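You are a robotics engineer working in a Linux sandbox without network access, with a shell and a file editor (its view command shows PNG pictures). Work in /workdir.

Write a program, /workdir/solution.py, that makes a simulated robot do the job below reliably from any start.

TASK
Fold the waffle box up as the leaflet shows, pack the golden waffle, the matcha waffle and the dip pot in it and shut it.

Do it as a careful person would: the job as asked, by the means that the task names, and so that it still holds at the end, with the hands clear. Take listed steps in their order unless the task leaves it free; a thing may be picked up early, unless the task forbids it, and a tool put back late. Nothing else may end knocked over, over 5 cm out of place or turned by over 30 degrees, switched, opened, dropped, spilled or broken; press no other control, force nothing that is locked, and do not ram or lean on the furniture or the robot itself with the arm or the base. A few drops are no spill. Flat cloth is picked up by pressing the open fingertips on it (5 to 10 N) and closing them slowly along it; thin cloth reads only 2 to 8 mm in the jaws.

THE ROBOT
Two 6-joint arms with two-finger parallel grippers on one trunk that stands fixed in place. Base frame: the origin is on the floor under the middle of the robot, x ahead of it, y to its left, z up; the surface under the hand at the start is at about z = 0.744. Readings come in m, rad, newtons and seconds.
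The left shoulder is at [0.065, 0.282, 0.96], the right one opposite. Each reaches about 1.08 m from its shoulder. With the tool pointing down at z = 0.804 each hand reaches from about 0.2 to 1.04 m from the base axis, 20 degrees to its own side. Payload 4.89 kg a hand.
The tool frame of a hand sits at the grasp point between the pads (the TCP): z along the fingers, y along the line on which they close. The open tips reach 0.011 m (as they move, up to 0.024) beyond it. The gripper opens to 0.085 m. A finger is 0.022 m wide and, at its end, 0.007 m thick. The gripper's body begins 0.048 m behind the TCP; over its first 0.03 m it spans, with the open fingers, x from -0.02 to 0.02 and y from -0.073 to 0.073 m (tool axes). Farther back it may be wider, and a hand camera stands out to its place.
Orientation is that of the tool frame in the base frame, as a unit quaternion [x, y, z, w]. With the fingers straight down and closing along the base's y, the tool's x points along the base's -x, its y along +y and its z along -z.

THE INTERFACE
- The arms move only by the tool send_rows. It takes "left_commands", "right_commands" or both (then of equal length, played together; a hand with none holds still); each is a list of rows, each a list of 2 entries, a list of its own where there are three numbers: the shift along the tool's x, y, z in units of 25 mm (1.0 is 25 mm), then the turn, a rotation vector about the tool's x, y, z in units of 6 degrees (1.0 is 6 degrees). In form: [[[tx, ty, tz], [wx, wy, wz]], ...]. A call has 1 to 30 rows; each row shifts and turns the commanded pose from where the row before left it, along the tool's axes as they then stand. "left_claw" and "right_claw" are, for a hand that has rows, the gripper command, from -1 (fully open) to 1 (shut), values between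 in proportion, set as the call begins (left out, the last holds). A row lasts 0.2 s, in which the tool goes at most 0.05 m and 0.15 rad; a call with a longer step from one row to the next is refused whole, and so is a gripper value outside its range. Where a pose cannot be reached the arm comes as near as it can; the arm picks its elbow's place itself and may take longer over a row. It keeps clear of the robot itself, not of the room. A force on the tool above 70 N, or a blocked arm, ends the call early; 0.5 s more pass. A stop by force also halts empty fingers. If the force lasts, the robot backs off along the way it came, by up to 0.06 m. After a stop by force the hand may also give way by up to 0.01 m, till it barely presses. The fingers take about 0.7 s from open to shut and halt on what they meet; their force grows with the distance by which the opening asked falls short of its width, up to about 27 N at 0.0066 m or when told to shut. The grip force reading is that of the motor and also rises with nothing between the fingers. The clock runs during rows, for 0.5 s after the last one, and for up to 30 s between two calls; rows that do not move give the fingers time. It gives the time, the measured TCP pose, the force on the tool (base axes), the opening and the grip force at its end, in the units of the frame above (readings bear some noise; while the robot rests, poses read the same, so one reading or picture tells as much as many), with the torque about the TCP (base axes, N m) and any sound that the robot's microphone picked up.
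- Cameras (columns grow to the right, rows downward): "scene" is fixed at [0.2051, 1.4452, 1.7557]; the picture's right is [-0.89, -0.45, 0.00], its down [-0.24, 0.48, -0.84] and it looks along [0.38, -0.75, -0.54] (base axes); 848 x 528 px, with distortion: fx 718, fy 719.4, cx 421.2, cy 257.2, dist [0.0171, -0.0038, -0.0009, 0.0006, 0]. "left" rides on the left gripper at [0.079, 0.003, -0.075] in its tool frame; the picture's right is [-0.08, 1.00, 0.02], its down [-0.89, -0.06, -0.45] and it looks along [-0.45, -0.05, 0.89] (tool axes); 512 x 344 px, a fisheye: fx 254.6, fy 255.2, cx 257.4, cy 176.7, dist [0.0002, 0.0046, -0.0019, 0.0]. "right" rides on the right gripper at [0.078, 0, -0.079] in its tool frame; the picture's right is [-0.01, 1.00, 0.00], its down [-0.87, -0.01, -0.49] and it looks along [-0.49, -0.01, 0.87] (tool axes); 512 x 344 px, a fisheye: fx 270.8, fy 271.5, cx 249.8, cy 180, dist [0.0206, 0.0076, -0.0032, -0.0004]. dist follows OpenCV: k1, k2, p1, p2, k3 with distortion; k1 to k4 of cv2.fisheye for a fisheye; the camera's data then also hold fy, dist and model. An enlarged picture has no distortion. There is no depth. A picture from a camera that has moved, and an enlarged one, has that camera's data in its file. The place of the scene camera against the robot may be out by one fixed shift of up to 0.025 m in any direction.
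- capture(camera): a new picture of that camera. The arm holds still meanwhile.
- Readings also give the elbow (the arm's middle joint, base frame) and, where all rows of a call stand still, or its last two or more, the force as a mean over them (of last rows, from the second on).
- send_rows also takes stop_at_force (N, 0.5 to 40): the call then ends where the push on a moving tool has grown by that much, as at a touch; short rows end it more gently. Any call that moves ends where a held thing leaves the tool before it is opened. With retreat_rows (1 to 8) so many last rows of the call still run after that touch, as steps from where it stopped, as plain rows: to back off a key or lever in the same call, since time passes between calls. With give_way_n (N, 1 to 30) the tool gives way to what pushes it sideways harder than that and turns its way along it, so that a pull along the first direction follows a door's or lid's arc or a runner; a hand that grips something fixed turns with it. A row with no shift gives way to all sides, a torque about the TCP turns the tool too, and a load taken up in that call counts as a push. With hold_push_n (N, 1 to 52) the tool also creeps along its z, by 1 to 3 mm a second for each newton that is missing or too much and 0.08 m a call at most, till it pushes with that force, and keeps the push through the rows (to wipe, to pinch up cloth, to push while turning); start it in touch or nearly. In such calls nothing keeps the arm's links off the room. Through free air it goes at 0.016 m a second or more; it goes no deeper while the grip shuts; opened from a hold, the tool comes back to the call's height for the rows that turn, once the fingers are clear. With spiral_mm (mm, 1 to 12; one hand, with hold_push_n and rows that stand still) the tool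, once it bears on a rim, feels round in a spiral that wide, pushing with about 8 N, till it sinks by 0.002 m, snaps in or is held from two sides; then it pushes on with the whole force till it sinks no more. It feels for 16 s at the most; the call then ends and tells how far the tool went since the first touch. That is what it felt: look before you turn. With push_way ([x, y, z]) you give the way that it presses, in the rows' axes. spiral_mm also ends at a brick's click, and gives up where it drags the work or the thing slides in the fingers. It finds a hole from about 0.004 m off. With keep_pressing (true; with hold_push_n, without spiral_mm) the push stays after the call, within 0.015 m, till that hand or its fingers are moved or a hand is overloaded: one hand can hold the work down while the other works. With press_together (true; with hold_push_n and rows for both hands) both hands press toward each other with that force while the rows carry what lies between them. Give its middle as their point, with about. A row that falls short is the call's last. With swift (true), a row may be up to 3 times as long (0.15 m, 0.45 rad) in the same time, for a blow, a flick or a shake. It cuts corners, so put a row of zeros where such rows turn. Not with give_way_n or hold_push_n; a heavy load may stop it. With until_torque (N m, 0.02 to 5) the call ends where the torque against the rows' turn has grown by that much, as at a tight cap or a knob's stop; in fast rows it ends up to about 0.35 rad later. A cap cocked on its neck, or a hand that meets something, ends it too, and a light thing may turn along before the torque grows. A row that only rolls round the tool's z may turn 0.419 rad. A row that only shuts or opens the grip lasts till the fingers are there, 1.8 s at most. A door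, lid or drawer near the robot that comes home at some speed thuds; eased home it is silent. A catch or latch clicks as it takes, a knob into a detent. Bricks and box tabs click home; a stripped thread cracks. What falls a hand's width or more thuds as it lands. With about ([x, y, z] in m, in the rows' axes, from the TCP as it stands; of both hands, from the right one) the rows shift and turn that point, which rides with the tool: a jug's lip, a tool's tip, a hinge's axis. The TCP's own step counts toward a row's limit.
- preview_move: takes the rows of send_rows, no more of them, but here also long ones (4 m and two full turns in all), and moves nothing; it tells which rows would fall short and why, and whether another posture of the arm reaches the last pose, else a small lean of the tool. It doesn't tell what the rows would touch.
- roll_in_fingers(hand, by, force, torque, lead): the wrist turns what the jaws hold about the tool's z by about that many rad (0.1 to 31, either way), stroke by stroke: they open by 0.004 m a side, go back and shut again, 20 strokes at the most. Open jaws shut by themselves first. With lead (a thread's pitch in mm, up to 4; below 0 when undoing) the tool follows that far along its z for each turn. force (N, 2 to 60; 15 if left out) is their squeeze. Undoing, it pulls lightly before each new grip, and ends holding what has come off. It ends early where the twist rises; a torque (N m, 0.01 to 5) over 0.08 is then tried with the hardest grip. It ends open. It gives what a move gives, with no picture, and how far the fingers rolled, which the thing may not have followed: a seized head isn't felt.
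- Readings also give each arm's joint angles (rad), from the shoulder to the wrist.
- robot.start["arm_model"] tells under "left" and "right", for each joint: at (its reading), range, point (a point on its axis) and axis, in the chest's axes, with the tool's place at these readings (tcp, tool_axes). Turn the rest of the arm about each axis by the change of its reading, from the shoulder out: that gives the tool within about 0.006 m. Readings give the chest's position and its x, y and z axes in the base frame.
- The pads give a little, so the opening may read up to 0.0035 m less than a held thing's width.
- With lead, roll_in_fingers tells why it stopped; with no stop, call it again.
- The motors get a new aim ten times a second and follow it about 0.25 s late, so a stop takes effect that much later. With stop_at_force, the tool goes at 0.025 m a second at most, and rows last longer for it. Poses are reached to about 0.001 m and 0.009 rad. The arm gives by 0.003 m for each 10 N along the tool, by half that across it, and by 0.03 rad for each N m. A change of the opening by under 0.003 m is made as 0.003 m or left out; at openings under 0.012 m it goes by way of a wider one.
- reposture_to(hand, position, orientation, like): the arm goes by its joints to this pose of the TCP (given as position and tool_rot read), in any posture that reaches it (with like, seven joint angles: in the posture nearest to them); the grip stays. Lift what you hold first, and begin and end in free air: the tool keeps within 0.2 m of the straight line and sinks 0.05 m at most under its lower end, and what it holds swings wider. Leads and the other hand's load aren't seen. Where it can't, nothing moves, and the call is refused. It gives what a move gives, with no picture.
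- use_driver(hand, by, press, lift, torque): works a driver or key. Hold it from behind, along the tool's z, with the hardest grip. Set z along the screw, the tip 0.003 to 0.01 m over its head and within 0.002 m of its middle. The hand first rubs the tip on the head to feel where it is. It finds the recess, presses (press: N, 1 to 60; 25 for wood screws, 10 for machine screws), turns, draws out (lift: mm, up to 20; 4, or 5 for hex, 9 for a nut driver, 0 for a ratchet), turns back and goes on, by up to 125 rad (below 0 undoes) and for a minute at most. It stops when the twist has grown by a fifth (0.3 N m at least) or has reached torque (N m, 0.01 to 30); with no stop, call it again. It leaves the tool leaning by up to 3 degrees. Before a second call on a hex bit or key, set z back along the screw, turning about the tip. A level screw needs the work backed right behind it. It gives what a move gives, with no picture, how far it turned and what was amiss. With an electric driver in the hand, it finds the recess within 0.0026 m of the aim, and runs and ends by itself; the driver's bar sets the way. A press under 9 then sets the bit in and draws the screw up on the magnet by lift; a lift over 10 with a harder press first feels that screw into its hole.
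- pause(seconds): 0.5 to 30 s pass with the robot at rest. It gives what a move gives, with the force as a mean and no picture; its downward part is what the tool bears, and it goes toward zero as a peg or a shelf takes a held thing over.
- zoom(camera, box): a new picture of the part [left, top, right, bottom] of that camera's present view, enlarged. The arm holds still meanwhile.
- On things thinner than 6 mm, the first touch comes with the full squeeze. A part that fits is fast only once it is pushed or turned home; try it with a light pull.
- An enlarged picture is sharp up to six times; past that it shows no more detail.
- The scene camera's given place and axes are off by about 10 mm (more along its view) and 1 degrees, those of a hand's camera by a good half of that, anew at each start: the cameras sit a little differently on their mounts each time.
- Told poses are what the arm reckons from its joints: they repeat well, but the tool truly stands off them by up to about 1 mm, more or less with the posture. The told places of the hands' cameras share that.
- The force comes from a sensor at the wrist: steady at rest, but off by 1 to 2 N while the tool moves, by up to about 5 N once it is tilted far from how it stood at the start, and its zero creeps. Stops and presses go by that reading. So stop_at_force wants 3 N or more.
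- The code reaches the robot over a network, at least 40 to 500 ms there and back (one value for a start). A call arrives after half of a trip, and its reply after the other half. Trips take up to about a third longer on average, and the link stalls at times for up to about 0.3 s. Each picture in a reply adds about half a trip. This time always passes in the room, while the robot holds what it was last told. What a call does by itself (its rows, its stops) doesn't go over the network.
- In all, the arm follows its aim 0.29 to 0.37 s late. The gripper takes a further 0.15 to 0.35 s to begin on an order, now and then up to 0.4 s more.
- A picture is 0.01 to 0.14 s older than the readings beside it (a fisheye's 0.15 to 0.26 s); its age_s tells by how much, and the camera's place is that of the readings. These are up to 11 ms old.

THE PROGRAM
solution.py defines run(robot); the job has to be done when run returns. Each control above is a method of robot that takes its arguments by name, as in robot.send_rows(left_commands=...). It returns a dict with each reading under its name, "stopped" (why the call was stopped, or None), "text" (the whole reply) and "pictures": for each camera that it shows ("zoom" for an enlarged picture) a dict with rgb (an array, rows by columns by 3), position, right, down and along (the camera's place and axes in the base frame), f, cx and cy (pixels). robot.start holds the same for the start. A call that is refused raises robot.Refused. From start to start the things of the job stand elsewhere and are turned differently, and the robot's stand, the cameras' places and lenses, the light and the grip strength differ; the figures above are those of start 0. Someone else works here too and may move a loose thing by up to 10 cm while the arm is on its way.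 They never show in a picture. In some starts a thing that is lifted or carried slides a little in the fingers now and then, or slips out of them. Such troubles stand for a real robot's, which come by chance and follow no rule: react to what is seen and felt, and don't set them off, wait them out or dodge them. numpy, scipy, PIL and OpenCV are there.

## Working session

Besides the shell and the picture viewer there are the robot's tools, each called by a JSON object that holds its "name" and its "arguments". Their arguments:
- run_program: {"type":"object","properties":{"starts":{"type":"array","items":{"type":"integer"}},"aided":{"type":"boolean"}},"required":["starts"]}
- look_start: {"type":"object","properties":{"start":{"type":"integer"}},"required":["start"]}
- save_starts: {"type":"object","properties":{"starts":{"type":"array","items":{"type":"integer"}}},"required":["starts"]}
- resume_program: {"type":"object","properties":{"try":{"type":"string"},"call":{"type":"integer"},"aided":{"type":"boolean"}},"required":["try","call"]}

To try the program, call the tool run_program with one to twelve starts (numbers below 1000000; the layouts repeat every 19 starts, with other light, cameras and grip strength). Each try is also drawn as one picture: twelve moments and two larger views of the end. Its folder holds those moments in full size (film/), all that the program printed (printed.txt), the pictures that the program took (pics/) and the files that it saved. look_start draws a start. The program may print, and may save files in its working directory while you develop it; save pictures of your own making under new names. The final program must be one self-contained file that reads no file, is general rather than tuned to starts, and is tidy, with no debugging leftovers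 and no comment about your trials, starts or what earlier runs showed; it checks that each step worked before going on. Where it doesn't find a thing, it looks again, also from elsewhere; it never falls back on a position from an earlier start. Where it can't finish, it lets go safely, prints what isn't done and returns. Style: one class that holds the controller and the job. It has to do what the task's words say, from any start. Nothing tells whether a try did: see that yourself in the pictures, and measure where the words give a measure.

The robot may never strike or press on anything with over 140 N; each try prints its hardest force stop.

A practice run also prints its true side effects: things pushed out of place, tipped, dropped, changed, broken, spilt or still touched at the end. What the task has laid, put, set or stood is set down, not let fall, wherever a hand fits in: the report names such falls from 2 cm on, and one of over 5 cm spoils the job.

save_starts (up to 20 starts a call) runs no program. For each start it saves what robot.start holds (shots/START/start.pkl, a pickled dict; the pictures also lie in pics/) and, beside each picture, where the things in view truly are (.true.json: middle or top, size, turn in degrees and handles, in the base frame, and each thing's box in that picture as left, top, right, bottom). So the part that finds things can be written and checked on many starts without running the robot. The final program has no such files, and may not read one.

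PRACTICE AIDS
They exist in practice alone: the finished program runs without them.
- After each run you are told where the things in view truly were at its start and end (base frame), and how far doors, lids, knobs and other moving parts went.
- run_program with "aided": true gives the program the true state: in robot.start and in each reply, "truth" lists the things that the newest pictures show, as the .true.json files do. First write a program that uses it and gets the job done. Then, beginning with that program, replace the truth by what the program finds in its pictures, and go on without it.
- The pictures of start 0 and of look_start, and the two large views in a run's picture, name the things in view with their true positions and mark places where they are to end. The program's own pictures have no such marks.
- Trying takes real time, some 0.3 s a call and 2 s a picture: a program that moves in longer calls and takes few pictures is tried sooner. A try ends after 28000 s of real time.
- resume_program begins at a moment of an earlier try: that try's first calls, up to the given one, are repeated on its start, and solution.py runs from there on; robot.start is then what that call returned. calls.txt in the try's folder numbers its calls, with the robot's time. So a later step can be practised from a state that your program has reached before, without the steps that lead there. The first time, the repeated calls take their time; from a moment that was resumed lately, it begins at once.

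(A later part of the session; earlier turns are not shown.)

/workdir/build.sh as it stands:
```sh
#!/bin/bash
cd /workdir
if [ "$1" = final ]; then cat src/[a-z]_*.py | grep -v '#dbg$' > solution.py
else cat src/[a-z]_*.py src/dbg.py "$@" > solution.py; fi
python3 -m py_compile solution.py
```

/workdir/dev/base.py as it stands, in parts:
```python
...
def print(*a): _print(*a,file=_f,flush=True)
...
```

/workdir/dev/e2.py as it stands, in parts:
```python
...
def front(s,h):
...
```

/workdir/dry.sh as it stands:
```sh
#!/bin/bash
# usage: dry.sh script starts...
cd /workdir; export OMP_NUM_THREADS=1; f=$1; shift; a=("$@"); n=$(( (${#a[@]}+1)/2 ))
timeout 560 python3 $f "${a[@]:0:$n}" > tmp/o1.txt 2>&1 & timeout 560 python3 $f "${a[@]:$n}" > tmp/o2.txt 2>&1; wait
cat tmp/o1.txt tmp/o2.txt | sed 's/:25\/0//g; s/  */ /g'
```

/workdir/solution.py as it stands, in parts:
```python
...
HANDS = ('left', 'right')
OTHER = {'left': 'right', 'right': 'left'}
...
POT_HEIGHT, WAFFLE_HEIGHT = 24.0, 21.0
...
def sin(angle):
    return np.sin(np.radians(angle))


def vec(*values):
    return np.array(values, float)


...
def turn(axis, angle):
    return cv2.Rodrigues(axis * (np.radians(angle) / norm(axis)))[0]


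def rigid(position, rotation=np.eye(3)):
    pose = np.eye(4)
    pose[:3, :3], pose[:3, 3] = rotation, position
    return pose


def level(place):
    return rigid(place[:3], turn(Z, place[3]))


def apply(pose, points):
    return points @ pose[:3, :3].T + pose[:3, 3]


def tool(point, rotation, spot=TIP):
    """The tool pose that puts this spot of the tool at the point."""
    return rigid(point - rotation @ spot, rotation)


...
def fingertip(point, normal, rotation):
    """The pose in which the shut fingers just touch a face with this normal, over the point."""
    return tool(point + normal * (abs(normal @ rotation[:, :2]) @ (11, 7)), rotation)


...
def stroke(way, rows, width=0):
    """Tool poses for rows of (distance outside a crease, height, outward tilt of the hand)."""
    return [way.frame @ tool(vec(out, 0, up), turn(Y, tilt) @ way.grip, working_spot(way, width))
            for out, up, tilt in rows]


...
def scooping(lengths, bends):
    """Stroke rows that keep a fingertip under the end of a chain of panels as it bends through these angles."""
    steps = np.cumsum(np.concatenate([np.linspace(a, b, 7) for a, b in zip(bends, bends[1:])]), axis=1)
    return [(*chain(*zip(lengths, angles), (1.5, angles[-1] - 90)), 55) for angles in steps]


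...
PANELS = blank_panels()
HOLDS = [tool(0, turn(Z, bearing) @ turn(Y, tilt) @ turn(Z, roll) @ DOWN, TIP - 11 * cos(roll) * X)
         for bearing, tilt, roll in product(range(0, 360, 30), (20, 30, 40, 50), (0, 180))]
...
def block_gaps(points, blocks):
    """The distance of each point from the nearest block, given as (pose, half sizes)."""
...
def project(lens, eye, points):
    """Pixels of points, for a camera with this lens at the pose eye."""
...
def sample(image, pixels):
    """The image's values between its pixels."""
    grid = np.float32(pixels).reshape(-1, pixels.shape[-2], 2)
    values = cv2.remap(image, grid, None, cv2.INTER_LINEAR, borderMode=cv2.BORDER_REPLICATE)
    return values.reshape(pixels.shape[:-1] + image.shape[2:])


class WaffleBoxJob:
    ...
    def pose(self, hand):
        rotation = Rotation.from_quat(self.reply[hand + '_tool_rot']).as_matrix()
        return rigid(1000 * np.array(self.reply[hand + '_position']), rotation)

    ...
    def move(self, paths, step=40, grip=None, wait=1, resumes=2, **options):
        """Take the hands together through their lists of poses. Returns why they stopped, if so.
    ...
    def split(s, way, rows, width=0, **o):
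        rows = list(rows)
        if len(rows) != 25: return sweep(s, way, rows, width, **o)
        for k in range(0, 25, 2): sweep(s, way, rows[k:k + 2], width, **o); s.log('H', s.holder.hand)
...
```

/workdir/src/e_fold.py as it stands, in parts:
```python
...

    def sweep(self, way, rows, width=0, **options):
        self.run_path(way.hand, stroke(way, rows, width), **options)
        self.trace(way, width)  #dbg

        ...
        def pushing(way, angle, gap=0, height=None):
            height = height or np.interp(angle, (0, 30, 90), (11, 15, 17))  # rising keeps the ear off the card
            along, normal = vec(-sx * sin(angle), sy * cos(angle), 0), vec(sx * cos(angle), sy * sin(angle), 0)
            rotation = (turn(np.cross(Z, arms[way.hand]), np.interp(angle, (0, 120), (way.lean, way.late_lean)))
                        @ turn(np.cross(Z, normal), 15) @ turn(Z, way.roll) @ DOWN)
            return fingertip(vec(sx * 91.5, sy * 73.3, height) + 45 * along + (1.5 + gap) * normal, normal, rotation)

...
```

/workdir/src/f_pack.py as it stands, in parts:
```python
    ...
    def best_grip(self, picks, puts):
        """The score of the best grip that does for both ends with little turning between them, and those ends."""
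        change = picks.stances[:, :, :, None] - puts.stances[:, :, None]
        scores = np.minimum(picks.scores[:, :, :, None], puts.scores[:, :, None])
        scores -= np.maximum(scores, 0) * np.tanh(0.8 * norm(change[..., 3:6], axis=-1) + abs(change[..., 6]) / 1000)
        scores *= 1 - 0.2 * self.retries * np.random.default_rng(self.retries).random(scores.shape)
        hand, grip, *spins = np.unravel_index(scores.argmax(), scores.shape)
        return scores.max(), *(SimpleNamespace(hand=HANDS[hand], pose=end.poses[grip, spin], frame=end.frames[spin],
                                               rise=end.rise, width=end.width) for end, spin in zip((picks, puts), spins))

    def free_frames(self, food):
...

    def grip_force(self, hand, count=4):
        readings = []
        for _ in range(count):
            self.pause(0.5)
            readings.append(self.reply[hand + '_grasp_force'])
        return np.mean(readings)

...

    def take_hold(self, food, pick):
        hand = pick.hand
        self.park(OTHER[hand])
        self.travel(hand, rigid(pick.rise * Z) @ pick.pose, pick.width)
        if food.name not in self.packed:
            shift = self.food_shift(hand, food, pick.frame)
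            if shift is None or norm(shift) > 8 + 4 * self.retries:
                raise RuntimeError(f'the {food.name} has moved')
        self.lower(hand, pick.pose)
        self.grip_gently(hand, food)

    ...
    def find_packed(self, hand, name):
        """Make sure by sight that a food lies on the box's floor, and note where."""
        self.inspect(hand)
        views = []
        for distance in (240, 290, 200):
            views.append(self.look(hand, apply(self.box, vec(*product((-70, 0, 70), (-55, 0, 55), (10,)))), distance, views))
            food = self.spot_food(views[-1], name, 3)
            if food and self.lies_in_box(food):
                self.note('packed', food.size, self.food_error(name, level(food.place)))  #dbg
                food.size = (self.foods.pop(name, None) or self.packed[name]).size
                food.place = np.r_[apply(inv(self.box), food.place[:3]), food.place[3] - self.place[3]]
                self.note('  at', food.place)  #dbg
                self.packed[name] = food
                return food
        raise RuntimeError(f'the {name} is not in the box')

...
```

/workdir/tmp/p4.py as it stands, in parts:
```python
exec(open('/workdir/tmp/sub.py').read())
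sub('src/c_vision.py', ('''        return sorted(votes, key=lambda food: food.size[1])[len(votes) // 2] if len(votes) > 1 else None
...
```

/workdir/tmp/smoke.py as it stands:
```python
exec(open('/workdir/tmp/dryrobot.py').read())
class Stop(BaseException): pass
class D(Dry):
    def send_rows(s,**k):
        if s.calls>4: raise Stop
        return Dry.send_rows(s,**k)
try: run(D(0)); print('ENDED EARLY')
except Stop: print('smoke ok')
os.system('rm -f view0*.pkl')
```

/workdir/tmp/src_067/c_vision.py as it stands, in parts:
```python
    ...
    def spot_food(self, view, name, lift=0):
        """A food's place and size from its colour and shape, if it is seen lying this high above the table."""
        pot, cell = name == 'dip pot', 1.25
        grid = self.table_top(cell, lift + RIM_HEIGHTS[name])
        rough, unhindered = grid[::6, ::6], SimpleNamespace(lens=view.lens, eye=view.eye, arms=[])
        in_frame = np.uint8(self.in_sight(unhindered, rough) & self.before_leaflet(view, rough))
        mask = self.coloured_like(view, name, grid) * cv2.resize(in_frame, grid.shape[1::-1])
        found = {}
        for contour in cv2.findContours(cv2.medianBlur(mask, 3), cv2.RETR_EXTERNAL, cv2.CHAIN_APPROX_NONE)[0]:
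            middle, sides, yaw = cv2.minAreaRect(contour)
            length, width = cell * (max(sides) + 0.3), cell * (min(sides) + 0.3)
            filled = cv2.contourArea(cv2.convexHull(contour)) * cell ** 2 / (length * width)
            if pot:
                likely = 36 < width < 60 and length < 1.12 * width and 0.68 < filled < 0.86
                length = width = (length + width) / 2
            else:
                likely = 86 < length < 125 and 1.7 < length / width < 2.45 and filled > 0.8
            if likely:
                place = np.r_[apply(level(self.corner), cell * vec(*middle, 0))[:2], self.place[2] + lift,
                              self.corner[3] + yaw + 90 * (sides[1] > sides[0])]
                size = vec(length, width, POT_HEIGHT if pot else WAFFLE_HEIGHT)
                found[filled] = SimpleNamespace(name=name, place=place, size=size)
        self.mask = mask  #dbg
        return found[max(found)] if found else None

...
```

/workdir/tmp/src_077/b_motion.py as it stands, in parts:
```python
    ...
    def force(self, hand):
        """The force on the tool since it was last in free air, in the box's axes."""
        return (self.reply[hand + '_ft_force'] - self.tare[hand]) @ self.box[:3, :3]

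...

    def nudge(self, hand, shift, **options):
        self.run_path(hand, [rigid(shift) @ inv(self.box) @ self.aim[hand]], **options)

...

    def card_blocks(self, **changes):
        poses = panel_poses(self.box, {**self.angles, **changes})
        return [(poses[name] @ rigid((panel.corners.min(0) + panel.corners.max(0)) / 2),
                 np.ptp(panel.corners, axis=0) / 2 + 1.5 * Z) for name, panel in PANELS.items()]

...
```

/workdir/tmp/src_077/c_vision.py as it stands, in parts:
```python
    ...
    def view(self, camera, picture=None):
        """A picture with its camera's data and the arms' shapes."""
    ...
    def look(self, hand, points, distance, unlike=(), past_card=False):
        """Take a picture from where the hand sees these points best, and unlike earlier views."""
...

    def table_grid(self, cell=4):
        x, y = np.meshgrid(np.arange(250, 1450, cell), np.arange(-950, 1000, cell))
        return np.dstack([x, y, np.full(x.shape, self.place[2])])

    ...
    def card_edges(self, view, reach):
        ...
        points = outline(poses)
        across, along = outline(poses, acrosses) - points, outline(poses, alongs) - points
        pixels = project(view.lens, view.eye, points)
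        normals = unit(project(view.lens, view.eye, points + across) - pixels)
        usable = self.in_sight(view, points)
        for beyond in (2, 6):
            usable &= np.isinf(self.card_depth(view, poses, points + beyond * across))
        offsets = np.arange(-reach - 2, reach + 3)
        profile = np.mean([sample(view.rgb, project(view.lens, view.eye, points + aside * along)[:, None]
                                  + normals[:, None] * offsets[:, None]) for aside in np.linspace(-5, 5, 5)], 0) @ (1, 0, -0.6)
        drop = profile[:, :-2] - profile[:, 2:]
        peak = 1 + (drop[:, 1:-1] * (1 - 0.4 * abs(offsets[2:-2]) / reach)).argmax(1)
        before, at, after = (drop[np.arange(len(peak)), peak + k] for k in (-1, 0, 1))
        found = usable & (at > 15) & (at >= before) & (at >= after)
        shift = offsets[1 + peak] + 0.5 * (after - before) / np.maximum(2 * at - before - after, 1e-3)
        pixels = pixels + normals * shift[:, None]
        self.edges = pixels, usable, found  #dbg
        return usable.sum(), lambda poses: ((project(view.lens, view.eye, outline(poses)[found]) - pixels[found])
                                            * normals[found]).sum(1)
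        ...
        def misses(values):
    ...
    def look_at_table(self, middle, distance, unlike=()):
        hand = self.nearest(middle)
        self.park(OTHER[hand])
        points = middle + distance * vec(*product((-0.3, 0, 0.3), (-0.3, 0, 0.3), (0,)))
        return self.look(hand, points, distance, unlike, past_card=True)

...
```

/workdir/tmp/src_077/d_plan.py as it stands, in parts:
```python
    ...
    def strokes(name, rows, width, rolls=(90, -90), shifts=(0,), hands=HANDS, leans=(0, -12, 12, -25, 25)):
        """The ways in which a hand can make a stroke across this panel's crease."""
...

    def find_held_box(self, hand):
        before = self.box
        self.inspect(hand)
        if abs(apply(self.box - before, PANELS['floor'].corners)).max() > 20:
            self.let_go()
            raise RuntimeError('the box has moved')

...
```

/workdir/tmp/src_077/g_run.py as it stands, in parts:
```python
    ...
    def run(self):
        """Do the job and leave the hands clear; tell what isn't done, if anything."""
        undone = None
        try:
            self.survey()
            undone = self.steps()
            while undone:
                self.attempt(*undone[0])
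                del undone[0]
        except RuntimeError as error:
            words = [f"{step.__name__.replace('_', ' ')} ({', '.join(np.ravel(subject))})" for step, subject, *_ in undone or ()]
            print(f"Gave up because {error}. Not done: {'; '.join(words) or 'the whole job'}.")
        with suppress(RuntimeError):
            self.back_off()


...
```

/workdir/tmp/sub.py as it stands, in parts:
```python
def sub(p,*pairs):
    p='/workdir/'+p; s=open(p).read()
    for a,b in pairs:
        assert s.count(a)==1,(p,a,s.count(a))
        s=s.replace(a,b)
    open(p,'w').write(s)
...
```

```bash
cd /workdir && grep -v '#dbg$' src/c_vision.py | sed -n '261,$p'
```

```text
    def card_points(self, names=PANELS):
        poses = panel_poses(self.box, self.angles)
        return np.concatenate([apply(poses[name], PANELS[name].corners) for name in names])

    def inspect(self, hand, *names):
        """See where the box is and how it is folded, at these creases and those that stand free."""
        points = self.card_points([*PANELS, *names * 4])
        for group in (('floor', 'back wall'), ('front wall', 'inner wall'), ('back wall', 'lid')):
            names += group * bool(4 < self.angles[group[0]] < 80)
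        names, views = [name for name in PANELS if name in names], []
        place, expected = self.place, self.angles
        for distance, least in ((250, 0.5), (280, 0.46), (430, 0.42), (250, 0.38)):
            views = views[-1:] + [self.look(hand, points, distance, views)]
            self.place, self.angles = place, expected
            share, change = self.find_box(views, names)
            if share < least:
                points = self.card_points()
            elif len(views) > 1 or (change < 13 and 'lid' not in names):
                return
        self.place, self.angles = place, expected
        raise RuntimeError("the box can't be made out")

    def check(self, hand, name, least, *names):
        """Make sure by sight that a panel is folded at least so far."""
        self.inspect(hand, name, *names)
        if self.angles[name] < least:
            raise RuntimeError(f'the {name} is not folded')

    def off_blank(self, grid, margin):
        """Which points of a grid on the table lie at least so many cells from the blank."""
        above = SimpleNamespace(eye=rigid(self.place[:3] + 1e4 * Z))
        card = np.isfinite(self.card_depth(above, panel_poses(self.box, self.angles), grid))
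        return cv2.dilate(np.uint8(card), None, iterations=margin) == 0

    def find_table(self, views):
        """The corner where the table's front edge, the strongest line before the blank, meets the counter."""
        grid = self.table_grid()
        slopes = np.array([self.slopes(view, grid, 0, 1.2, 2) for view in views]) * self.off_blank(grid, 5)[..., None]
        cells = grid[..., :2] - self.place[:2]

        def strongest(yaw):
            across, along = turn(Z, yaw).T[:2, :2]
            offsets, lengths = cells @ across, cells @ along
            inside = (offsets > -380) & (offsets < -30) & (lengths > -650) & (lengths < 550)
            votes = (abs(slopes[:, inside] @ across) - abs(slopes[:, inside] @ along)).sum(0)
            sums = np.convolve(np.bincount(np.int32(offsets[inside] + 380), votes), np.hanning(21), 'same')
            return sums.max(), sums.argmax() - 380, yaw

        _, front, yaw = max(map(strongest, np.arange(-45, 80, 0.5)))
        self.corner = np.r_[self.place[:3] + turn(Z, yaw) @ vec(front, -1300, 0), yaw]
        self.corner[:3] = self.counter_face(views, self.table_top(4)[:, :100])

    def counter_face(self, views, grid):
        """The start of the grid's row that best parts the counter, which is warmer or brighter, from the table."""
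        bare = self.off_blank(grid, 5)
        unlike = count = 10  # a row that no view shows is taken for counter
        for hand in HANDS:
            own = [view for view in views if view.camera == hand]
            seen = np.array([self.in_sight(view, grid) & bare for view in own])
            colours = np.log([sample(view.rgb, project(view.lens, view.eye, grid)) + 8 for view in own])
            cues = colours @ vec((10, 4), (0, 0), (-10, 0))
            if seen.any():
                votes = np.clip((cues - np.percentile(cues[seen], 25, axis=0)).max(-1) - 3, -1, 1)
                unlike, count = unlike + (votes * seen).sum((0, 2)), count + seen.sum((0, 2))
        return grid[np.cumsum(unlike / count).argmax(), 0]

    def find_leaflet(self, views):
        """Fit the leaning white sheet to the views, beginning with its lower edge on the table."""
        grid = self.table_grid()
        slope = sum(self.slopes(view, grid, 2, 1.5) for view in views)
        across = np.outer(np.linspace(-0.48, 0.48, 40) * LEAFLET_WIDTH, Y)
        up = turn(Y, -LEAFLET_SLOPE) @ X
        rising = np.outer(np.linspace(0.03, 0.97, 20) * LEAFLET_LENGTH, up)
        border = np.concatenate([across, rising + Y * LEAFLET_WIDTH / 2, rising - Y * LEAFLET_WIDTH / 2])
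        outward = np.repeat([-up, Y, -Y], (40, 20, 20), 0)

        def best_of(places):
            poses = np.array([level(place) for place in places])
            inner, outer = ((border + gap * outward) @ poses[:, :3, :3].transpose(0, 2, 1) + poses[:, None, :3, 3]
                            for gap in (-5, 5))
            total = 0
            for view in views:
                white, beside = (sample(view.rgb, project(view.lens, view.eye, points))[..., 2]
                                 for points in (inner, outer))
                total += (np.clip(white - beside, -20, 110) * self.in_sight(view, inner)).sum(1)
            return places[np.argmax(total)]

        behind = apply(inv(level(self.corner)), grid)[..., 0] > 250
        behind &= norm(grid - apply(self.box, 60 * Y), axis=2) > 175
        places = []
        for yaw in self.corner[3] + np.arange(-60, 61, 3):
            fit = self.match_outline(slope, across, np.tile(-X, (40, 1)), yaw) * behind
            middle = grid.reshape(-1, 3)[fit.argmax()]
            places += [np.r_[middle + turn(Z, yaw) @ Y * shift, yaw] for shift in range(-160, 161, 8)]
        place = best_of(places)
        for size in (6, 3, 1.5):
            place = best_of([place + size * vec(x, y, 0, yaw / 4) for x, y, yaw in product(range(-2, 3), repeat=3)])
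        self.leaflet = place

    def table_top(self, cell, height=0):
        """A grid of points this high over the table, from its corner on."""
        x, y = np.meshgrid(np.arange(0, 700, cell), np.arange(0, 1200, cell))
        return apply(level(np.r_[self.corner[:2], self.place[2] + height, self.corner[3]]), np.dstack([x, y, 0 * x]))

    def before_leaflet(self, view, points):
        """Which points are neither hidden by the leaflet nor seen against it."""
        eye, rays = apply(inv(self.leaflet_sheet()), view.eye[:3, 3]), apply(inv(self.leaflet_sheet()), points)
        crossing = eye + (rays - eye) * eye[2] / (eye[2] - rays[..., 2:])
        return (rays[..., 2] > 30) | (abs(crossing) > vec(LEAFLET_LENGTH, LEAFLET_WIDTH, 1) / 2 + 4).any(-1)

    def coloured_like(self, view, name, points):
        """How much points have this food's colour, judged against the grey of the table; 0 is in doubt."""
        table = self.table_top(8)
        bare = self.in_sight(view, table) & self.before_leaflet(view, table)
        bare &= np.isinf(self.card_depth(view, panel_poses(self.box, self.angles), table))
        if bare.sum() < 50:
            return np.full(points.shape[:-1], -1.0)
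        colours, greys = (np.log(sample(view.rgb, project(view.lens, view.eye, p)) + 4) for p in (points, table))
        red, green, blue = np.moveaxis(colours - np.median(greys[bare], 0), -1, 0)
        yellow = green - blue
        orange = 3 * (red - green) - yellow / 2
        return np.min({'golden waffle': (yellow - 0.48, orange - 0.1, red + 0.5),
                       'matcha waffle': (yellow - 0.37, -orange - 0.1, green + 0.7),
                       'dip pot': (blue / 1.5 - 0.32, 0.3 + blue - red)}[name], 0)

    def spot_food(self, view, name, lift=0):
        """A food's place and size, if it is seen lying this high above the table.

        It is the patch of its colour that has its shape at the most levels of strictness.
        """
        pot, cell = name == 'dip pot', 1.25
        grid = self.table_top(cell, lift + RIM_HEIGHTS[name])
        rough, unhindered = grid[::6, ::6], SimpleNamespace(lens=view.lens, eye=view.eye, arms=[])
        in_frame = np.uint8(self.in_sight(unhindered, rough) & self.before_leaflet(view, rough))
        likeness = np.where(cv2.resize(in_frame, grid.shape[1::-1]), self.coloured_like(view, name, grid), -1)
        likeness = cv2.medianBlur(np.float32(likeness), 3)
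        contours = [contour for strictness in np.linspace(-0.2, 0.2, 11) for contour in
                    cv2.findContours(np.uint8(likeness > strictness), cv2.RETR_LIST, cv2.CHAIN_APPROX_NONE)[0]
                    if len(contour) > 60 and cv2.contourArea(contour, oriented=True) < 0]
        found = []
        for contour in contours:
            middle, sides, yaw = cv2.minAreaRect(contour)
            length, width = cell * (max(sides) + 0.3), cell * (min(sides) + 0.3)
            filled = cv2.contourArea(cv2.convexHull(contour)) * cell ** 2 / (length * width)
            if pot:
                likely = 38 < width < 58 and length < 1.12 * width and 0.68 < filled < 0.86
                length = width = (length + width) / 2
            else:
                likely = 86 < length < 125 and 1.8 < length / width < 2.45 and filled > 0.8
            place = np.r_[apply(level(self.corner), cell * vec(*middle, 0))[:2], self.place[2] + lift,
                          self.corner[3] + yaw + 90 * (sides[1] > sides[0])]
            food = SimpleNamespace(name=name, place=place, size=vec(length, width, POT_HEIGHT if pot else WAFFLE_HEIGHT))
            if likely and cv2.contourArea(contour) * cell ** 2 > 0.55 * length * width:
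                on_card = np.isfinite(self.card_depth(view, panel_poses(self.box, self.angles), place[None, :3]))[0]
                found += [food] * int(self.lies_in_box(food) or not on_card)
        votes = max(([food for food in found if norm(food.place[:2] - other.place[:2]) < 4] for other in found),
                    key=len, default=[])
        votes.sort(key=lambda food: food.size[1])
        return votes[len(votes) // 2] if len(votes) > (1 if lift else 3) else None

    def food_shift(self, hand, food, pose):
        """How far from this pose the hand's camera sees a food; None if it is nowhere near."""
        spots = vec(*product(np.linspace(-0.46, 0.46, 7), np.linspace(-0.44, 0.44, 7), (0,)))
        if food.name == 'dip pot':
            spots /= np.maximum(norm(spots, axis=1, keepdims=True) / 0.44, 1)
        spots = apply(pose, spots * food.size + RIM_HEIGHTS[food.name] * Z)
        shifts = vec(*product(range(-20, 21), range(-20, 21), (0,)))
        likeness = self.coloured_like(self.view(hand), food.name, spots + shifts[:, None])
        for strictness in (0, -0.06, -0.12, -0.18):
            shares = (likeness > strictness).mean(1)
            best = np.argmax(shares - norm(shifts, axis=1) / 250)
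            if shares[best] > 0.8 + strictness:
                return shifts[best]
        return None

    def see_foods(self, view):
        """Note where the view shows foods on the table, and tell which."""
        seen = {name: self.spot_food(view, name) for name in FOODS if name not in self.packed}
        self.foods.update({name: food for name, food in seen.items() if food})
        return [name for name, food in seen.items() if food]

    @staticmethod
    def nearest(point):
        return min(HANDS, key=lambda hand: norm(point - ARM_BASE * MIRROR[hand]))

    def look_at_table(self, middle, distance, unlike=()):
        hand = self.nearest(middle)
        self.park(OTHER[hand])
        points = middle + distance * vec(*product((-0.3, 0, 0.3), (-0.3, 0, 0.3), (0,)))
        return self.look(hand, points, distance, unlike, past_card=True)

    def find_food(self, name):
        """Look at a food from close by; where it isn't to be seen, search the table, also under the lid."""
        stations = apply(level(self.corner), vec(*product((230,), (250, 500, 750, 1000), (0,))))
        stations = np.r_[stations[:2], apply(self.box, np.outer((230, 0), Y)), stations[2:]]
        far, close = [], []
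        for station in (None, *np.roll(np.r_[stations, stations], -self.retries, 0)):
            if station is not None:
                far.append(self.look_at_table(station, 400 - 30 * self.retries, far[-6:-5]))
                self.see_foods(far[-1])
            food = self.foods.pop(name, None)
            for distance in (230, 260) if food else ():
                close.append(self.look_at_table(food.place[:3], distance, close))
                if name in self.see_foods(close[-1]):
                    return self.foods[name]
        raise RuntimeError(f"the {name} can't be found")

    def survey(self):
        """Find the blank, the table and the leaflet, and true up the hand cameras on the blank."""
        views = [self.view(hand) for hand in HANDS]
        place = self.spot_blank(views)
        self.move({hand: [rigid(Z * max(0, REST_HEIGHT - aim[2, 3])) @ aim] for hand, aim in self.aim.items()})
        if place is None:
            place = self.spot_blank([self.view('scene')])
        for y in (300, 0, 600):
            if place is None:
                place = self.spot_blank([self.look('left', vec((780, y, TABLE_GUESS)), 430)])
        if place is None:
            raise RuntimeError('the blank is not in sight')
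        self.place = place
        for distance, hand in ((420, 'left'), (420, 'right'), (250, 'right'), (250, 'left')):
            self.park(OTHER[hand])
            own = []
            for _ in range(3):
                own.append(self.look(hand, self.card_points(), distance, own))
            views += own
            self.fit_box(views, reaches=(12, 8, 5, 3, 2), calibrate=True)
            if distance > 400:
                views.append(self.view(OTHER[hand]))
                self.find_table(views)
                self.find_leaflet(views)
        for view in views[::-1]:
            self.see_foods(view)
        for name in FOODS:
            if name not in self.foods:
                self.find_food(name)
```

```bash
cd /workdir && grep -n '.\{121,\}' src/[a-z]_*.py | grep -v '#dbg$'; ./build.sh final; python3 -m pyflakes solution.py 2>&1 | head; python3 -m pycodestyle --max-line-length=120 solution.py 2>&1 | head -3; wc -l solution.py
```

```text
src/c_vision.py:142:                                  + normals[:, None] * offsets[:, None]) for aside in np.linspace(-5, 5, 5)], 0) @ (1, 0, -0.6)
src/c_vision.py:214:            total += 30 * min(0, min(apply(poses[name], PANELS[name].corners)[:, 2].min() for name in PANELS) - values[2])
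src/c_vision.py:420:            food = SimpleNamespace(name=name, place=place, size=vec(length, width, POT_HEIGHT if pot else WAFFLE_HEIGHT))
src/d_plan.py:50:            poses = np.array([inv(self.box) @ self.pose(hand)] + [rigid(spot) @ pose for spot in hold.spots for pose in HOLDS])
src/e_fold.py:127:            way.poses = [pushing(way, -30, 12, 85), pushing(way, -30, 12), *(pushing(way, a) for a in (20, 60, 105, top))]
src/e_fold.py:138:        beside = [rigid(-55 * sy * Y) @ pushing(way, 0, gap, height) for gap, height in ((18, 42), (-2.5, 42), (18, 85))]
src/f_pack.py:26:                                               rise=end.rise, width=end.width) for end, spin in zip((picks, puts), spins))
src/f_pack.py:34:        return [level(np.r_[spot, yaw]) for spot in spots[:7] for yaw in range(0, 180, 180 if food.name == 'dip pot' else 30)]
src/f_pack.py:144:            frames = [level(food.place) @ tool(pivot, turn(Z, -end * side * part), pivot) for part in np.linspace(0, angle, 5)]
src/f_pack.py:147:            if gain < 0 or block_gaps(swept, things).min() < 8 or apply(inv(level(self.corner)), swept)[:, 0].min() < 15:
src/f_pack.py:155:                poses = [fingertip(points[k] + (gap + overreach[k]) * normals[k] + (up + 11 * sin(tilt)) * Z, normals[k], rotation)
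src/f_pack.py:156:                         for k, gap, up in ((0, 0, 40), (0, 8 - tilt / 6, low), *product(range(1, 5), (0,), (low,)), (4, 0, 40))]
src/f_pack.py:255:            views.append(self.look(hand, apply(self.box, vec(*product((-70, 0, 70), (-55, 0, 55), (10,)))), distance, views))
src/f_pack.py:271:        rows = [(-80.5 - edge, up, 0) for edge, up in ((start, 75), (start, 5.5), (end, 5.5), (end - 6, 5.5), (end - 6, 75))]
src/f_pack.py:272:        ways = self.strokes(self.near + ' side', rows, 0, rolls=(0, 180), shifts=(-self.far * food.place[1],), leans=(0,))
src/f_pack.py:311:        arc = [(out, max(up, 8), tilt) for out, up, tilt in scooping((53.2, 125), [(wall - 6, lid), (66, lid + 8), (90, 35)])]
src/f_pack.py:339:            way.partners = self.strokes('front wall', [(55, 125, 45), (24, 66, 45), (60, 110, 45)], 0, (0, 180), hands=[OTHER[way.hand]])
src/f_pack.py:360:        stopped = self.move({front.hand: self.box @ guiding, rear.hand: self.box @ stroke(rear, map(astride, lids), 75)})
src/g_run.py:59:            words = [f"{step.__name__.replace('_', ' ')} ({', '.join(np.ravel(subject))})" for step, subject, *_ in undone or ()]
python3.13: No module named pyflakes
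python3.13: No module named pycodestyle
1895 solution.py
```

```bash
cd /workdir && cp -r src tmp/src_079 && cat tmp/t8.py && cat > /tmp/e.py <<'EOF'
exec(open('/workdir/tmp/sub.py').read())
sub('src/c_vision.py',
("""        profile = np.mean([sample(view.rgb, project(view.lens, view.eye, points + aside * along)[:, None]
                                  + normals[:, None] * offsets[:, None]) for aside in np.linspace(-5, 5, 5)], 0) @ (1, 0, -0.6)
""","""        lines = [project(view.lens, view.eye, points + aside * along)[:, None] + normals[:, None] * offsets[:, None]
                 for aside in np.linspace(-5, 5, 5)]
        profile = np.mean([sample(view.rgb, line) for line in lines], 0) @ (1, 0, -0.6)
"""),
("""            total += 30 * min(0, min(apply(poses[name], PANELS[name].corners)[:, 2].min() for name in PANELS) - values[2])
""","""            lowest = min(apply(poses[name], PANELS[name].corners)[:, 2].min() for name in PANELS)
            total += 30 * min(0, lowest - values[2])
"""),
("""            food = SimpleNamespace(name=name, place=place, size=vec(length, width, POT_HEIGHT if pot else WAFFLE_HEIGHT))
""","""            size = vec(length, width, POT_HEIGHT if pot else WAFFLE_HEIGHT)
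            food = SimpleNamespace(name=name, place=place, size=size)
"""))
sub('src/d_plan.py',
("""            poses = np.array([inv(self.box) @ self.pose(hand)] + [rigid(spot) @ pose for spot in hold.spots for pose in HOLDS])
""","""            present = inv(self.box) @ self.pose(hand)
            poses = np.array([present] + [rigid(spot) @ pose for spot in hold.spots for pose in HOLDS])
"""))
sub('src/e_fold.py',
("""            way.poses = [pushing(way, -30, 12, 85), pushing(way, -30, 12), *(pushing(way, a) for a in (20, 60, 105, top))]
""","""            way.poses = [pushing(way, -30, 12, 85), pushing(way, -30, 12)]
            way.poses += [pushing(way, angle) for angle in (20, 60, 105, top)]
"""),
("""        beside = [rigid(-55 * sy * Y) @ pushing(way, 0, gap, height) for gap, height in ((18, 42), (-2.5, 42), (18, 85))]
""","""        beside = [rigid(-55 * sy * Y) @ pushing(way, 0, gap, up) for gap, up in ((18, 42), (-2.5, 42), (18, 85))]
"""))
sub('src/f_pack.py',
("""        return scores.max(), *(SimpleNamespace(hand=HANDS[hand], pose=end.poses[grip, spin], frame=end.frames[spin],
                                               rise=end.rise, width=end.width) for end, spin in zip((picks, puts), spins))
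""","""        pick, put = (SimpleNamespace(hand=HANDS[hand], pose=end.poses[grip, spin], frame=end.frames[spin],
                                     rise=end.rise, width=end.width) for end, spin in zip((picks, puts), spins))
        return scores.max(), pick, put
"""),
("""        return [level(np.r_[spot, yaw]) for spot in spots[:7] for yaw in range(0, 180, 180 if food.name == 'dip pot' else 30)]
""","""        yaws = range(0, 180, 180 if food.name == 'dip pot' else 30)
        return [level(np.r_[spot, yaw]) for spot in spots[:7] for yaw in yaws]
"""),
("""            frames = [level(food.place) @ tool(pivot, turn(Z, -end * side * part), pivot) for part in np.linspace(0, angle, 5)]
""","""            frames = np.array([level(food.place) @ tool(pivot, turn(Z, -end * side * part), pivot)
                               for part in np.linspace(0, angle, 5)])
"""),
("""            if gain < 0 or block_gaps(swept, things).min() < 8 or apply(inv(level(self.corner)), swept)[:, 0].min() < 15:
                continue
            frames = np.array(frames)
""","""            from_edge = apply(inv(level(self.corner)), swept)[:, 0].min()
            if gain < 0 or block_gaps(swept, things).min() < 8 or from_edge < 15:
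                continue
"""),
("""                poses = [fingertip(points[k] + (gap + overreach[k]) * normals[k] + (up + 11 * sin(tilt)) * Z, normals[k], rotation)
                         for k, gap, up in ((0, 0, 40), (0, 8 - tilt / 6, low), *product(range(1, 5), (0,), (low,)), (4, 0, 40))]
""","""                stages = (0, 0, 40), (0, 8 - tilt / 6, low), *product(range(1, 5), (0,), (low,)), (4, 0, 40)
                poses = [fingertip(points[k] + (gap + overreach[k]) * normals[k] + (up + 11 * sin(tilt)) * Z,
                                   normals[k], rotation) for k, gap, up in stages]
"""),
("""        views = []
        for distance in (240, 290, 200):
            views.append(self.look(hand, apply(self.box, vec(*product((-70, 0, 70), (-55, 0, 55), (10,)))), distance, views))
""","""        views, floor = [], apply(self.box, vec(*product((-70, 0, 70), (-55, 0, 55), (10,))))
        for distance in (240, 290, 200):
            views.append(self.look(hand, floor, distance, views))
"""),
("""        rows = [(-80.5 - edge, up, 0) for edge, up in ((start, 75), (start, 5.5), (end, 5.5), (end - 6, 5.5), (end - 6, 75))]
        ways = self.strokes(self.near + ' side', rows, 0, rolls=(0, 180), shifts=(-self.far * food.place[1],), leans=(0,))
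""","""        stages = (start, 75), (start, 5.5), (end, 5.5), (end - 6, 5.5), (end - 6, 75)
        ways = self.strokes(self.near + ' side', [(-80.5 - edge, up, 0) for edge, up in stages], 0,
                            rolls=(0, 180), shifts=(-self.far * food.place[1],), leans=(0,))
"""),
("""        arc = [(out, max(up, 8), tilt) for out, up, tilt in scooping((53.2, 125), [(wall - 6, lid), (66, lid + 8), (90, 35)])]
""","""        bends = [(wall - 6, lid), (66, lid + 8), (90, 35)]
        arc = [(out, max(up, 8), tilt) for out, up, tilt in scooping((53.2, 125), bends)]
"""),
("""            way.partners = self.strokes('front wall', [(55, 125, 45), (24, 66, 45), (60, 110, 45)], 0, (0, 180), hands=[OTHER[way.hand]])
""","""            way.partners = self.strokes('front wall', [(55, 125, 45), (24, 66, 45), (60, 110, 45)], 0,
                                        rolls=(0, 180), hands=[OTHER[way.hand]])
"""),
("""        stopped = self.move({front.hand: self.box @ guiding, rear.hand: self.box @ stroke(rear, map(astride, lids), 75)})
""","""        closing = stroke(rear, map(astride, lids), 75)
        stopped = self.move({front.hand: self.box @ guiding, rear.hand: self.box @ closing})
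"""))
sub('src/g_run.py',
("""        undone = None
""","""        undone = []
"""),
("""            words = [f"{step.__name__.replace('_', ' ')} ({', '.join(np.ravel(subject))})" for step, subject, *_ in undone or ()]
""","""            words = [f"{step.__name__.replace('_', ' ')} ({', '.join(np.ravel(subject))})"
                     for step, subject, *_ in undone]
"""))
EOF
./build.sh dev/x5.py && cp solution.py tmp/before.py && ./dry.sh tmp/t8.py 2 4 9 13 > tmp/d_before.txt; python3 /tmp/e.py && ./build.sh dev/x5.py && ./dry.sh tmp/t8.py 2 4 9 13 > tmp/d_after.txt; diff <(sed 's/ [0-9]*s / /' tmp/d_before.txt) <(sed 's/ [0-9]*s / /' tmp/d_after.txt) && echo same; cut -c1-500 tmp/d_after.txt; grep -n '.\{121,\}' src/[a-z]_*.py | grep -v '#dbg$'
```

```text
# dry test of packing + closing from tmp/folded<i>.pkl
exec(open('/workdir/tmp/dryrobot.py').read())
import re
J=WaffleBoxJob
J.force=lambda s,h: 20*Z
J.fit_box=J.match_box=lambda s,*a,**k: 1
J.find_box=lambda s,*a: (1,0)
J.check=lambda s,h,n,*a: s.inspect(h)
J.trace=J.log=lambda *a:0
J.load=lambda s,w: vec(0,0)
J.grip_force=lambda s,h,c=4:3
J.food_shift=lambda *a:np.zeros(3)
def spot(s,view,name,lift=0):
    f=s.real[name]
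    if name in s.packed: f=s.packed[name]; return SimpleNamespace(name=name,size=f.size,place=np.r_[apply(s.box,f.place[:3]),f.place[3]+s.place[3]])
    if s.in_sight(view,f.place[None,:3])[0]: return SimpleNamespace(name=name,size=f.size,place=f.place)
J.spot_food=spot
ca=J.carry
def carry(s,f,a,b):
    out.append('lean%.0f'%np.degrees(np.arccos(-a.pose[2,2])))
    ca(s,f,a,b); s.real[f.name]=SimpleNamespace(size=f.size,place=np.r_[b.frame[:3,3],heading(b.frame[:,0])])
J.carry=carry
ro=J.route
def route(s,*a):
    r=ro(s,*a)
    if s.carried: out.append('h%.0f'%(r[0][:,2,3].max()-s.place[2])+' OFF'*int(apply(inv(level(s.corner)),r[0][:,:3,3])[:,0].min()<20))
    return r
J.route=route
tw=J.turn_waffle
def turn_waffle(s,f):
    tw(s,f); F=s.turned; s.real[f.name]=SimpleNamespace(size=f.size,place=np.r_[F[:3,3],heading(F[:,0])]); out.append('by%.0f'%wrap(heading(F[:,0])-f.place[3]))
J.turn_waffle=turn_waffle
for i in map(int,sys.argv[1:]):
    s=job(i); out=[]; t0=time.time(); s.real=dict(s.foods)
    st,r=pickle.load(open('folded%d.pkl'%i,'rb')); s.__dict__.update(st); s.robot.r=r; s.holder=None; t1=r['time_s']
    s.note=lambda *a: a[0].startswith(('pressed','found','packed','  at','touch','squeezed')) or out.append(' '.join(map(str,a)))
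    for f,*a in s.steps()[12:]:
        out.append('|'+f.__name__[:4])
        s.subject=a[0]
        try: f(*a)
        except (RuntimeError,KeyError,ValueError) as e: out.append('FAIL '+str(e)); s.carried=None
    txt=' '.join(out).replace('team ','').replace(' room ',':').replace(' cost ','/').replace('left','L').replace('right','R').replace(' hold 0','').replace('direct ','').replace(' pick ',',').replace(' put ',',').replace(' 45,45,45 lean0','')
    print(i,'%.0fs sim %.0f'%(time.time()-t0,s.reply['time_s']-t1),re.sub(r' hold \d+','*',txt),flush=True)
same
2 28s sim 701 |pack R -261,-261,45 move by [-106. 169.6 0. 0. ] from -41 slide L turn L:8/-31 (60, 150, 55) by60 L 32,38,45 lean30 h120 |push |pack R 11,42,36 stage R 17 lean10 h61 L 33,45,34 lean4 h120 |push |pack R -25,37,45 stage R 22 lean40 h62 L h120 |draw |rais L* |shut L* CHECK lid 
4 20s sim 565 |pack R 22,33,45 lean20 h180 |push |pack R -58,-58,23 turn R:25/-34 (60, 165, 40) by60 R 17,39,23 lean20 h162 |push |pack R 41,43,45 lean10 h120 |draw |rais R* |shut R* CHECK lid 
9 22s sim 633 |pack L -185,-185,45 turn R:25/-35 (75, 165, 55) by75 R -59,41,45 stage R 21 lean20 h120 L 44,45,45 lean0 h120 |push |pack R 22,45,25 lean4 h120 |push |pack L 26,41,45 lean20 h120 |draw |rais L* |shut move by [ 9.4 -41.3 0. -12. ] from 16 slide L:25/4 L* CHECK lid 
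13 11s sim 579 |pack R 8,37,45 stage R 20 lean30 h64 R 41,45,45 lean10 h279 |push |pack R 22,43,24 lean4 h250 |push |pack R 22,40,43 lean20 h180 |draw |rais R* |shut R* CHECK lid 
```

```bash
cd /workdir && ./dry.sh tmp/t6.py 0 13 | grep -o "FAIL[^|]*\|Error.*"; ./build.sh final && python3 tmp/smoke.py && python3 - <<'EOF'
import ast,re
src=open('/workdir/solution.py').read(); t=ast.parse(src)
print('dbg' in src, re.findall(r'self\.(?:note|log|trace|keep|truth)\b',src), 'open(' in src, [i for i,(a,b,c) in enumerate(zip(*(src.split('\n')[k:] for k in range(3)))) if not a and not b and c.startswith(' ')])
names=[n.id for n in ast.walk(t) if isinstance(n,ast.Name) and isinstance(n.ctx,ast.Load)]+[n.attr for n in ast.walk(t) if isinstance(n,ast.Attribute) and isinstance(n.ctx,ast.Load)]
print('unused defs',[n.name for n in ast.walk(t) if isinstance(n,ast.FunctionDef) and n.name not in names])
for f in ast.walk(t):
    if isinstance(f,(ast.FunctionDef,ast.Module)):
        st={n.id for n in ast.walk(f) if isinstance(n,ast.Name) and isinstance(n.ctx,ast.Store)}|({a.arg for a in f.args.args} if hasattr(f,'args') else set()); ld={n.id for n in ast.walk(f) if isinstance(n,ast.Name) and isinstance(n.ctx,ast.Load)}
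        u=st-ld-{'_','self'}
        if u: print(getattr(f,'name','module'),u)
print('unused attrs',{n.attr for n in ast.walk(t) if isinstance(n,ast.Attribute) and isinstance(n.ctx,ast.Store)}-set(names))
EOF
grep -n -B2 -A1 "# -----" solution.py
```

```text
smoke ok
False [] False [1039]
unused defs ['__init__']
unused attrs set()
327-        """Which side of the box is nearer to the robot."""
328-        return 'left' if self.far > 0 else 'right'
329:    # ------------------------------------------------------------------ moving
330-
--
538-            self.travel(hand, goal)
539-
540:    # ------------------------------------------------------------------ seeing
541-
--
1040-
1041-
1042:    # ------------------------------------------------------------------ sharing out the work
1043-
--
1247-        self.find_held_box(way.hand)
1248-
1249:    # ------------------------------------------------------------------ folding
1250-
--
1478-            raise RuntimeError("the tabs don't click home")
1479-
1480:    # ------------------------------------------------------------------ packing
1481-
--
1773-                raise RuntimeError(f'the {name} is in the way of the lid')
1774-
1775:    # ------------------------------------------------------------------ shutting
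1776-
--
1844-            raise RuntimeError('the lid stands open')
1845-
1846:    # ------------------------------------------------------------------ the job
1847-
```

```bash
cd /workdir && sed -i '1i\\' src/b_motion.py && python3 - <<'EOF'
p='/workdir/src/c_vision.py'; s=open(p).read().rstrip('\n')+'\n'; open(p,'w').write(s)
EOF
grep -n '#dbg$' src/c_vision.py | cut -c1-200; grep -n -A3 "share = (abs" src/c_vision.py; ./build.sh final; python3 - <<'EOF'
import ast
t=ast.parse(open('/workdir/solution.py').read())
c=[n for n in t.body if isinstance(n,ast.ClassDef)][0]
print([f.name for f in c.body if isinstance(f,ast.FunctionDef) and not ast.get_docstring(f)])
EOF
```

```text
12:        self.keep(view)  #dbg
110:        self.note('spot_blank', best)  #dbg
150:        self.edges = pixels, usable, found  #dbg
187:        self.note('fit_box share %.2f n %d' % (share, sum(counts)), self.place, self.box_error(), self.angle_error(doubts)) if calibrate else 0  #dbg
266:        self.note('box', *['%.2f' % f[1] for f in fits], '%.2f' % share, self.box_error(), self.angle_error(names))  #dbg
294:        self.note('CHECK', name, self.true_angles())  #dbg
334:        self.profile = unlike / count  #dbg
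429:        self.votes = len(votes)  #dbg
445:                self.note('food_shift', shifts[best], '%.2f' % shares[best], self.food_error(food.name, pose), strictness)  #dbg
478:                    self.note('found', self.foods[name].size, self.food_error(name, level(self.foods[name].place)))  #dbg
506:                self.note('room', self.corner, self.leaflet)  #dbg
509:        self.note('foods', *[self.food_error(name, level(food.place)) for name, food in self.foods.items()])  #dbg
186:        share = (abs(misses(values)) < 1.3).sum() / sum(counts)
187-        self.note('fit_box share %.2f n %d' % (share, sum(counts)), self.place, self.box_error(), self.angle_error(doubts)) if calibrate else 0  #dbg
188-        return share
189-
['__init__', 'box', 'pose', 'width', 'nudge', 'set_grip', 'pause', 'card_blocks', 'shape', 'park', 'table_grid', 'card_points', 'nearest', 'look_at_table', 'find_held_box', 'sweep', 'grip_force', 'feel_food', 'lower', 'take_hold', 'lies_in_box']
```

```bash
cd /workdir && cat > /tmp/e.py <<'EOF'
exec(open('/workdir/tmp/sub.py').read())
def doc(path, *pairs):
    sub(path, *[(d+'\n', d+'\n        """'+t+'"""\n') for d,t in pairs])
doc('src/b_motion.py',
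 ("    def nudge(self, hand, shift, **options):", "Shift a hand's aim along the box's axes."),
 ("    def card_blocks(self, **changes):", "The box's panels as blocks, with these fold angles changed."))
doc('src/c_vision.py',
 ("    def table_grid(self, cell=4):", "A grid of points in the table's plane, all over the robot's reach."),
 ("    def look_at_table(self, middle, distance, unlike=()):", "Take a picture of the table round this point with the nearer hand."))
doc('src/d_plan.py',
 ("    def find_held_box(self, hand):", "Make sure by sight that the box lies where the hands take it to be."))
doc('src/e_fold.py',
 ("    def sweep(self, way, rows, width=0, **options):", "Take the working hand through these rows of a stroke."))
doc('src/f_pack.py',
 ("    def grip_force(self, hand, count=4):", "The mean of so many readings of the grip's force."),
 ("    def take_hold(self, food, pick):", "Come down round a food, if it is still there, and grip it."))
sub('src/c_vision.py', ("""        share = (abs(misses(values)) < 1.3).sum() / sum(counts)
        self.note('fit_box share %.2f n %d' % (share, sum(counts)), self.place""","""        self.note('fit_box n %d' % sum(counts), self.place"""),
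("""if calibrate else 0  #dbg
        return share
""","""if calibrate else 0  #dbg
        return (abs(misses(values)) < 1.3).sum() / sum(counts)
"""))
EOF
python3 /tmp/e.py && ./build.sh final && python3 tmp/smoke.py && grep -c '.\{121,\}' solution.py; grep -n -B2 "# -----" solution.py | cut -c1-60; cp solution.py tmp/final_080.py; cp -r src tmp/src_080
```

```text
smoke ok
0
328-        return 'left' if self.far > 0 else 'right'
329-
330:    # --------------------------------------------------
--
541-            self.travel(hand, goal)
542-
543:    # --------------------------------------------------
--
1043-                self.find_food(name)
1044-
1045:    # -------------------------------------------------
--
1251-        self.find_held_box(way.hand)
1252-
1253:    # -------------------------------------------------
--
1483-            raise RuntimeError("the tabs don't click ho
1484-
1485:    # -------------------------------------------------
--
1780-                raise RuntimeError(f'the {name} is in t
1781-
1782:    # -------------------------------------------------
--
1851-            raise RuntimeError('the lid stands open')
1852-
1853:    # -------------------------------------------------
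```

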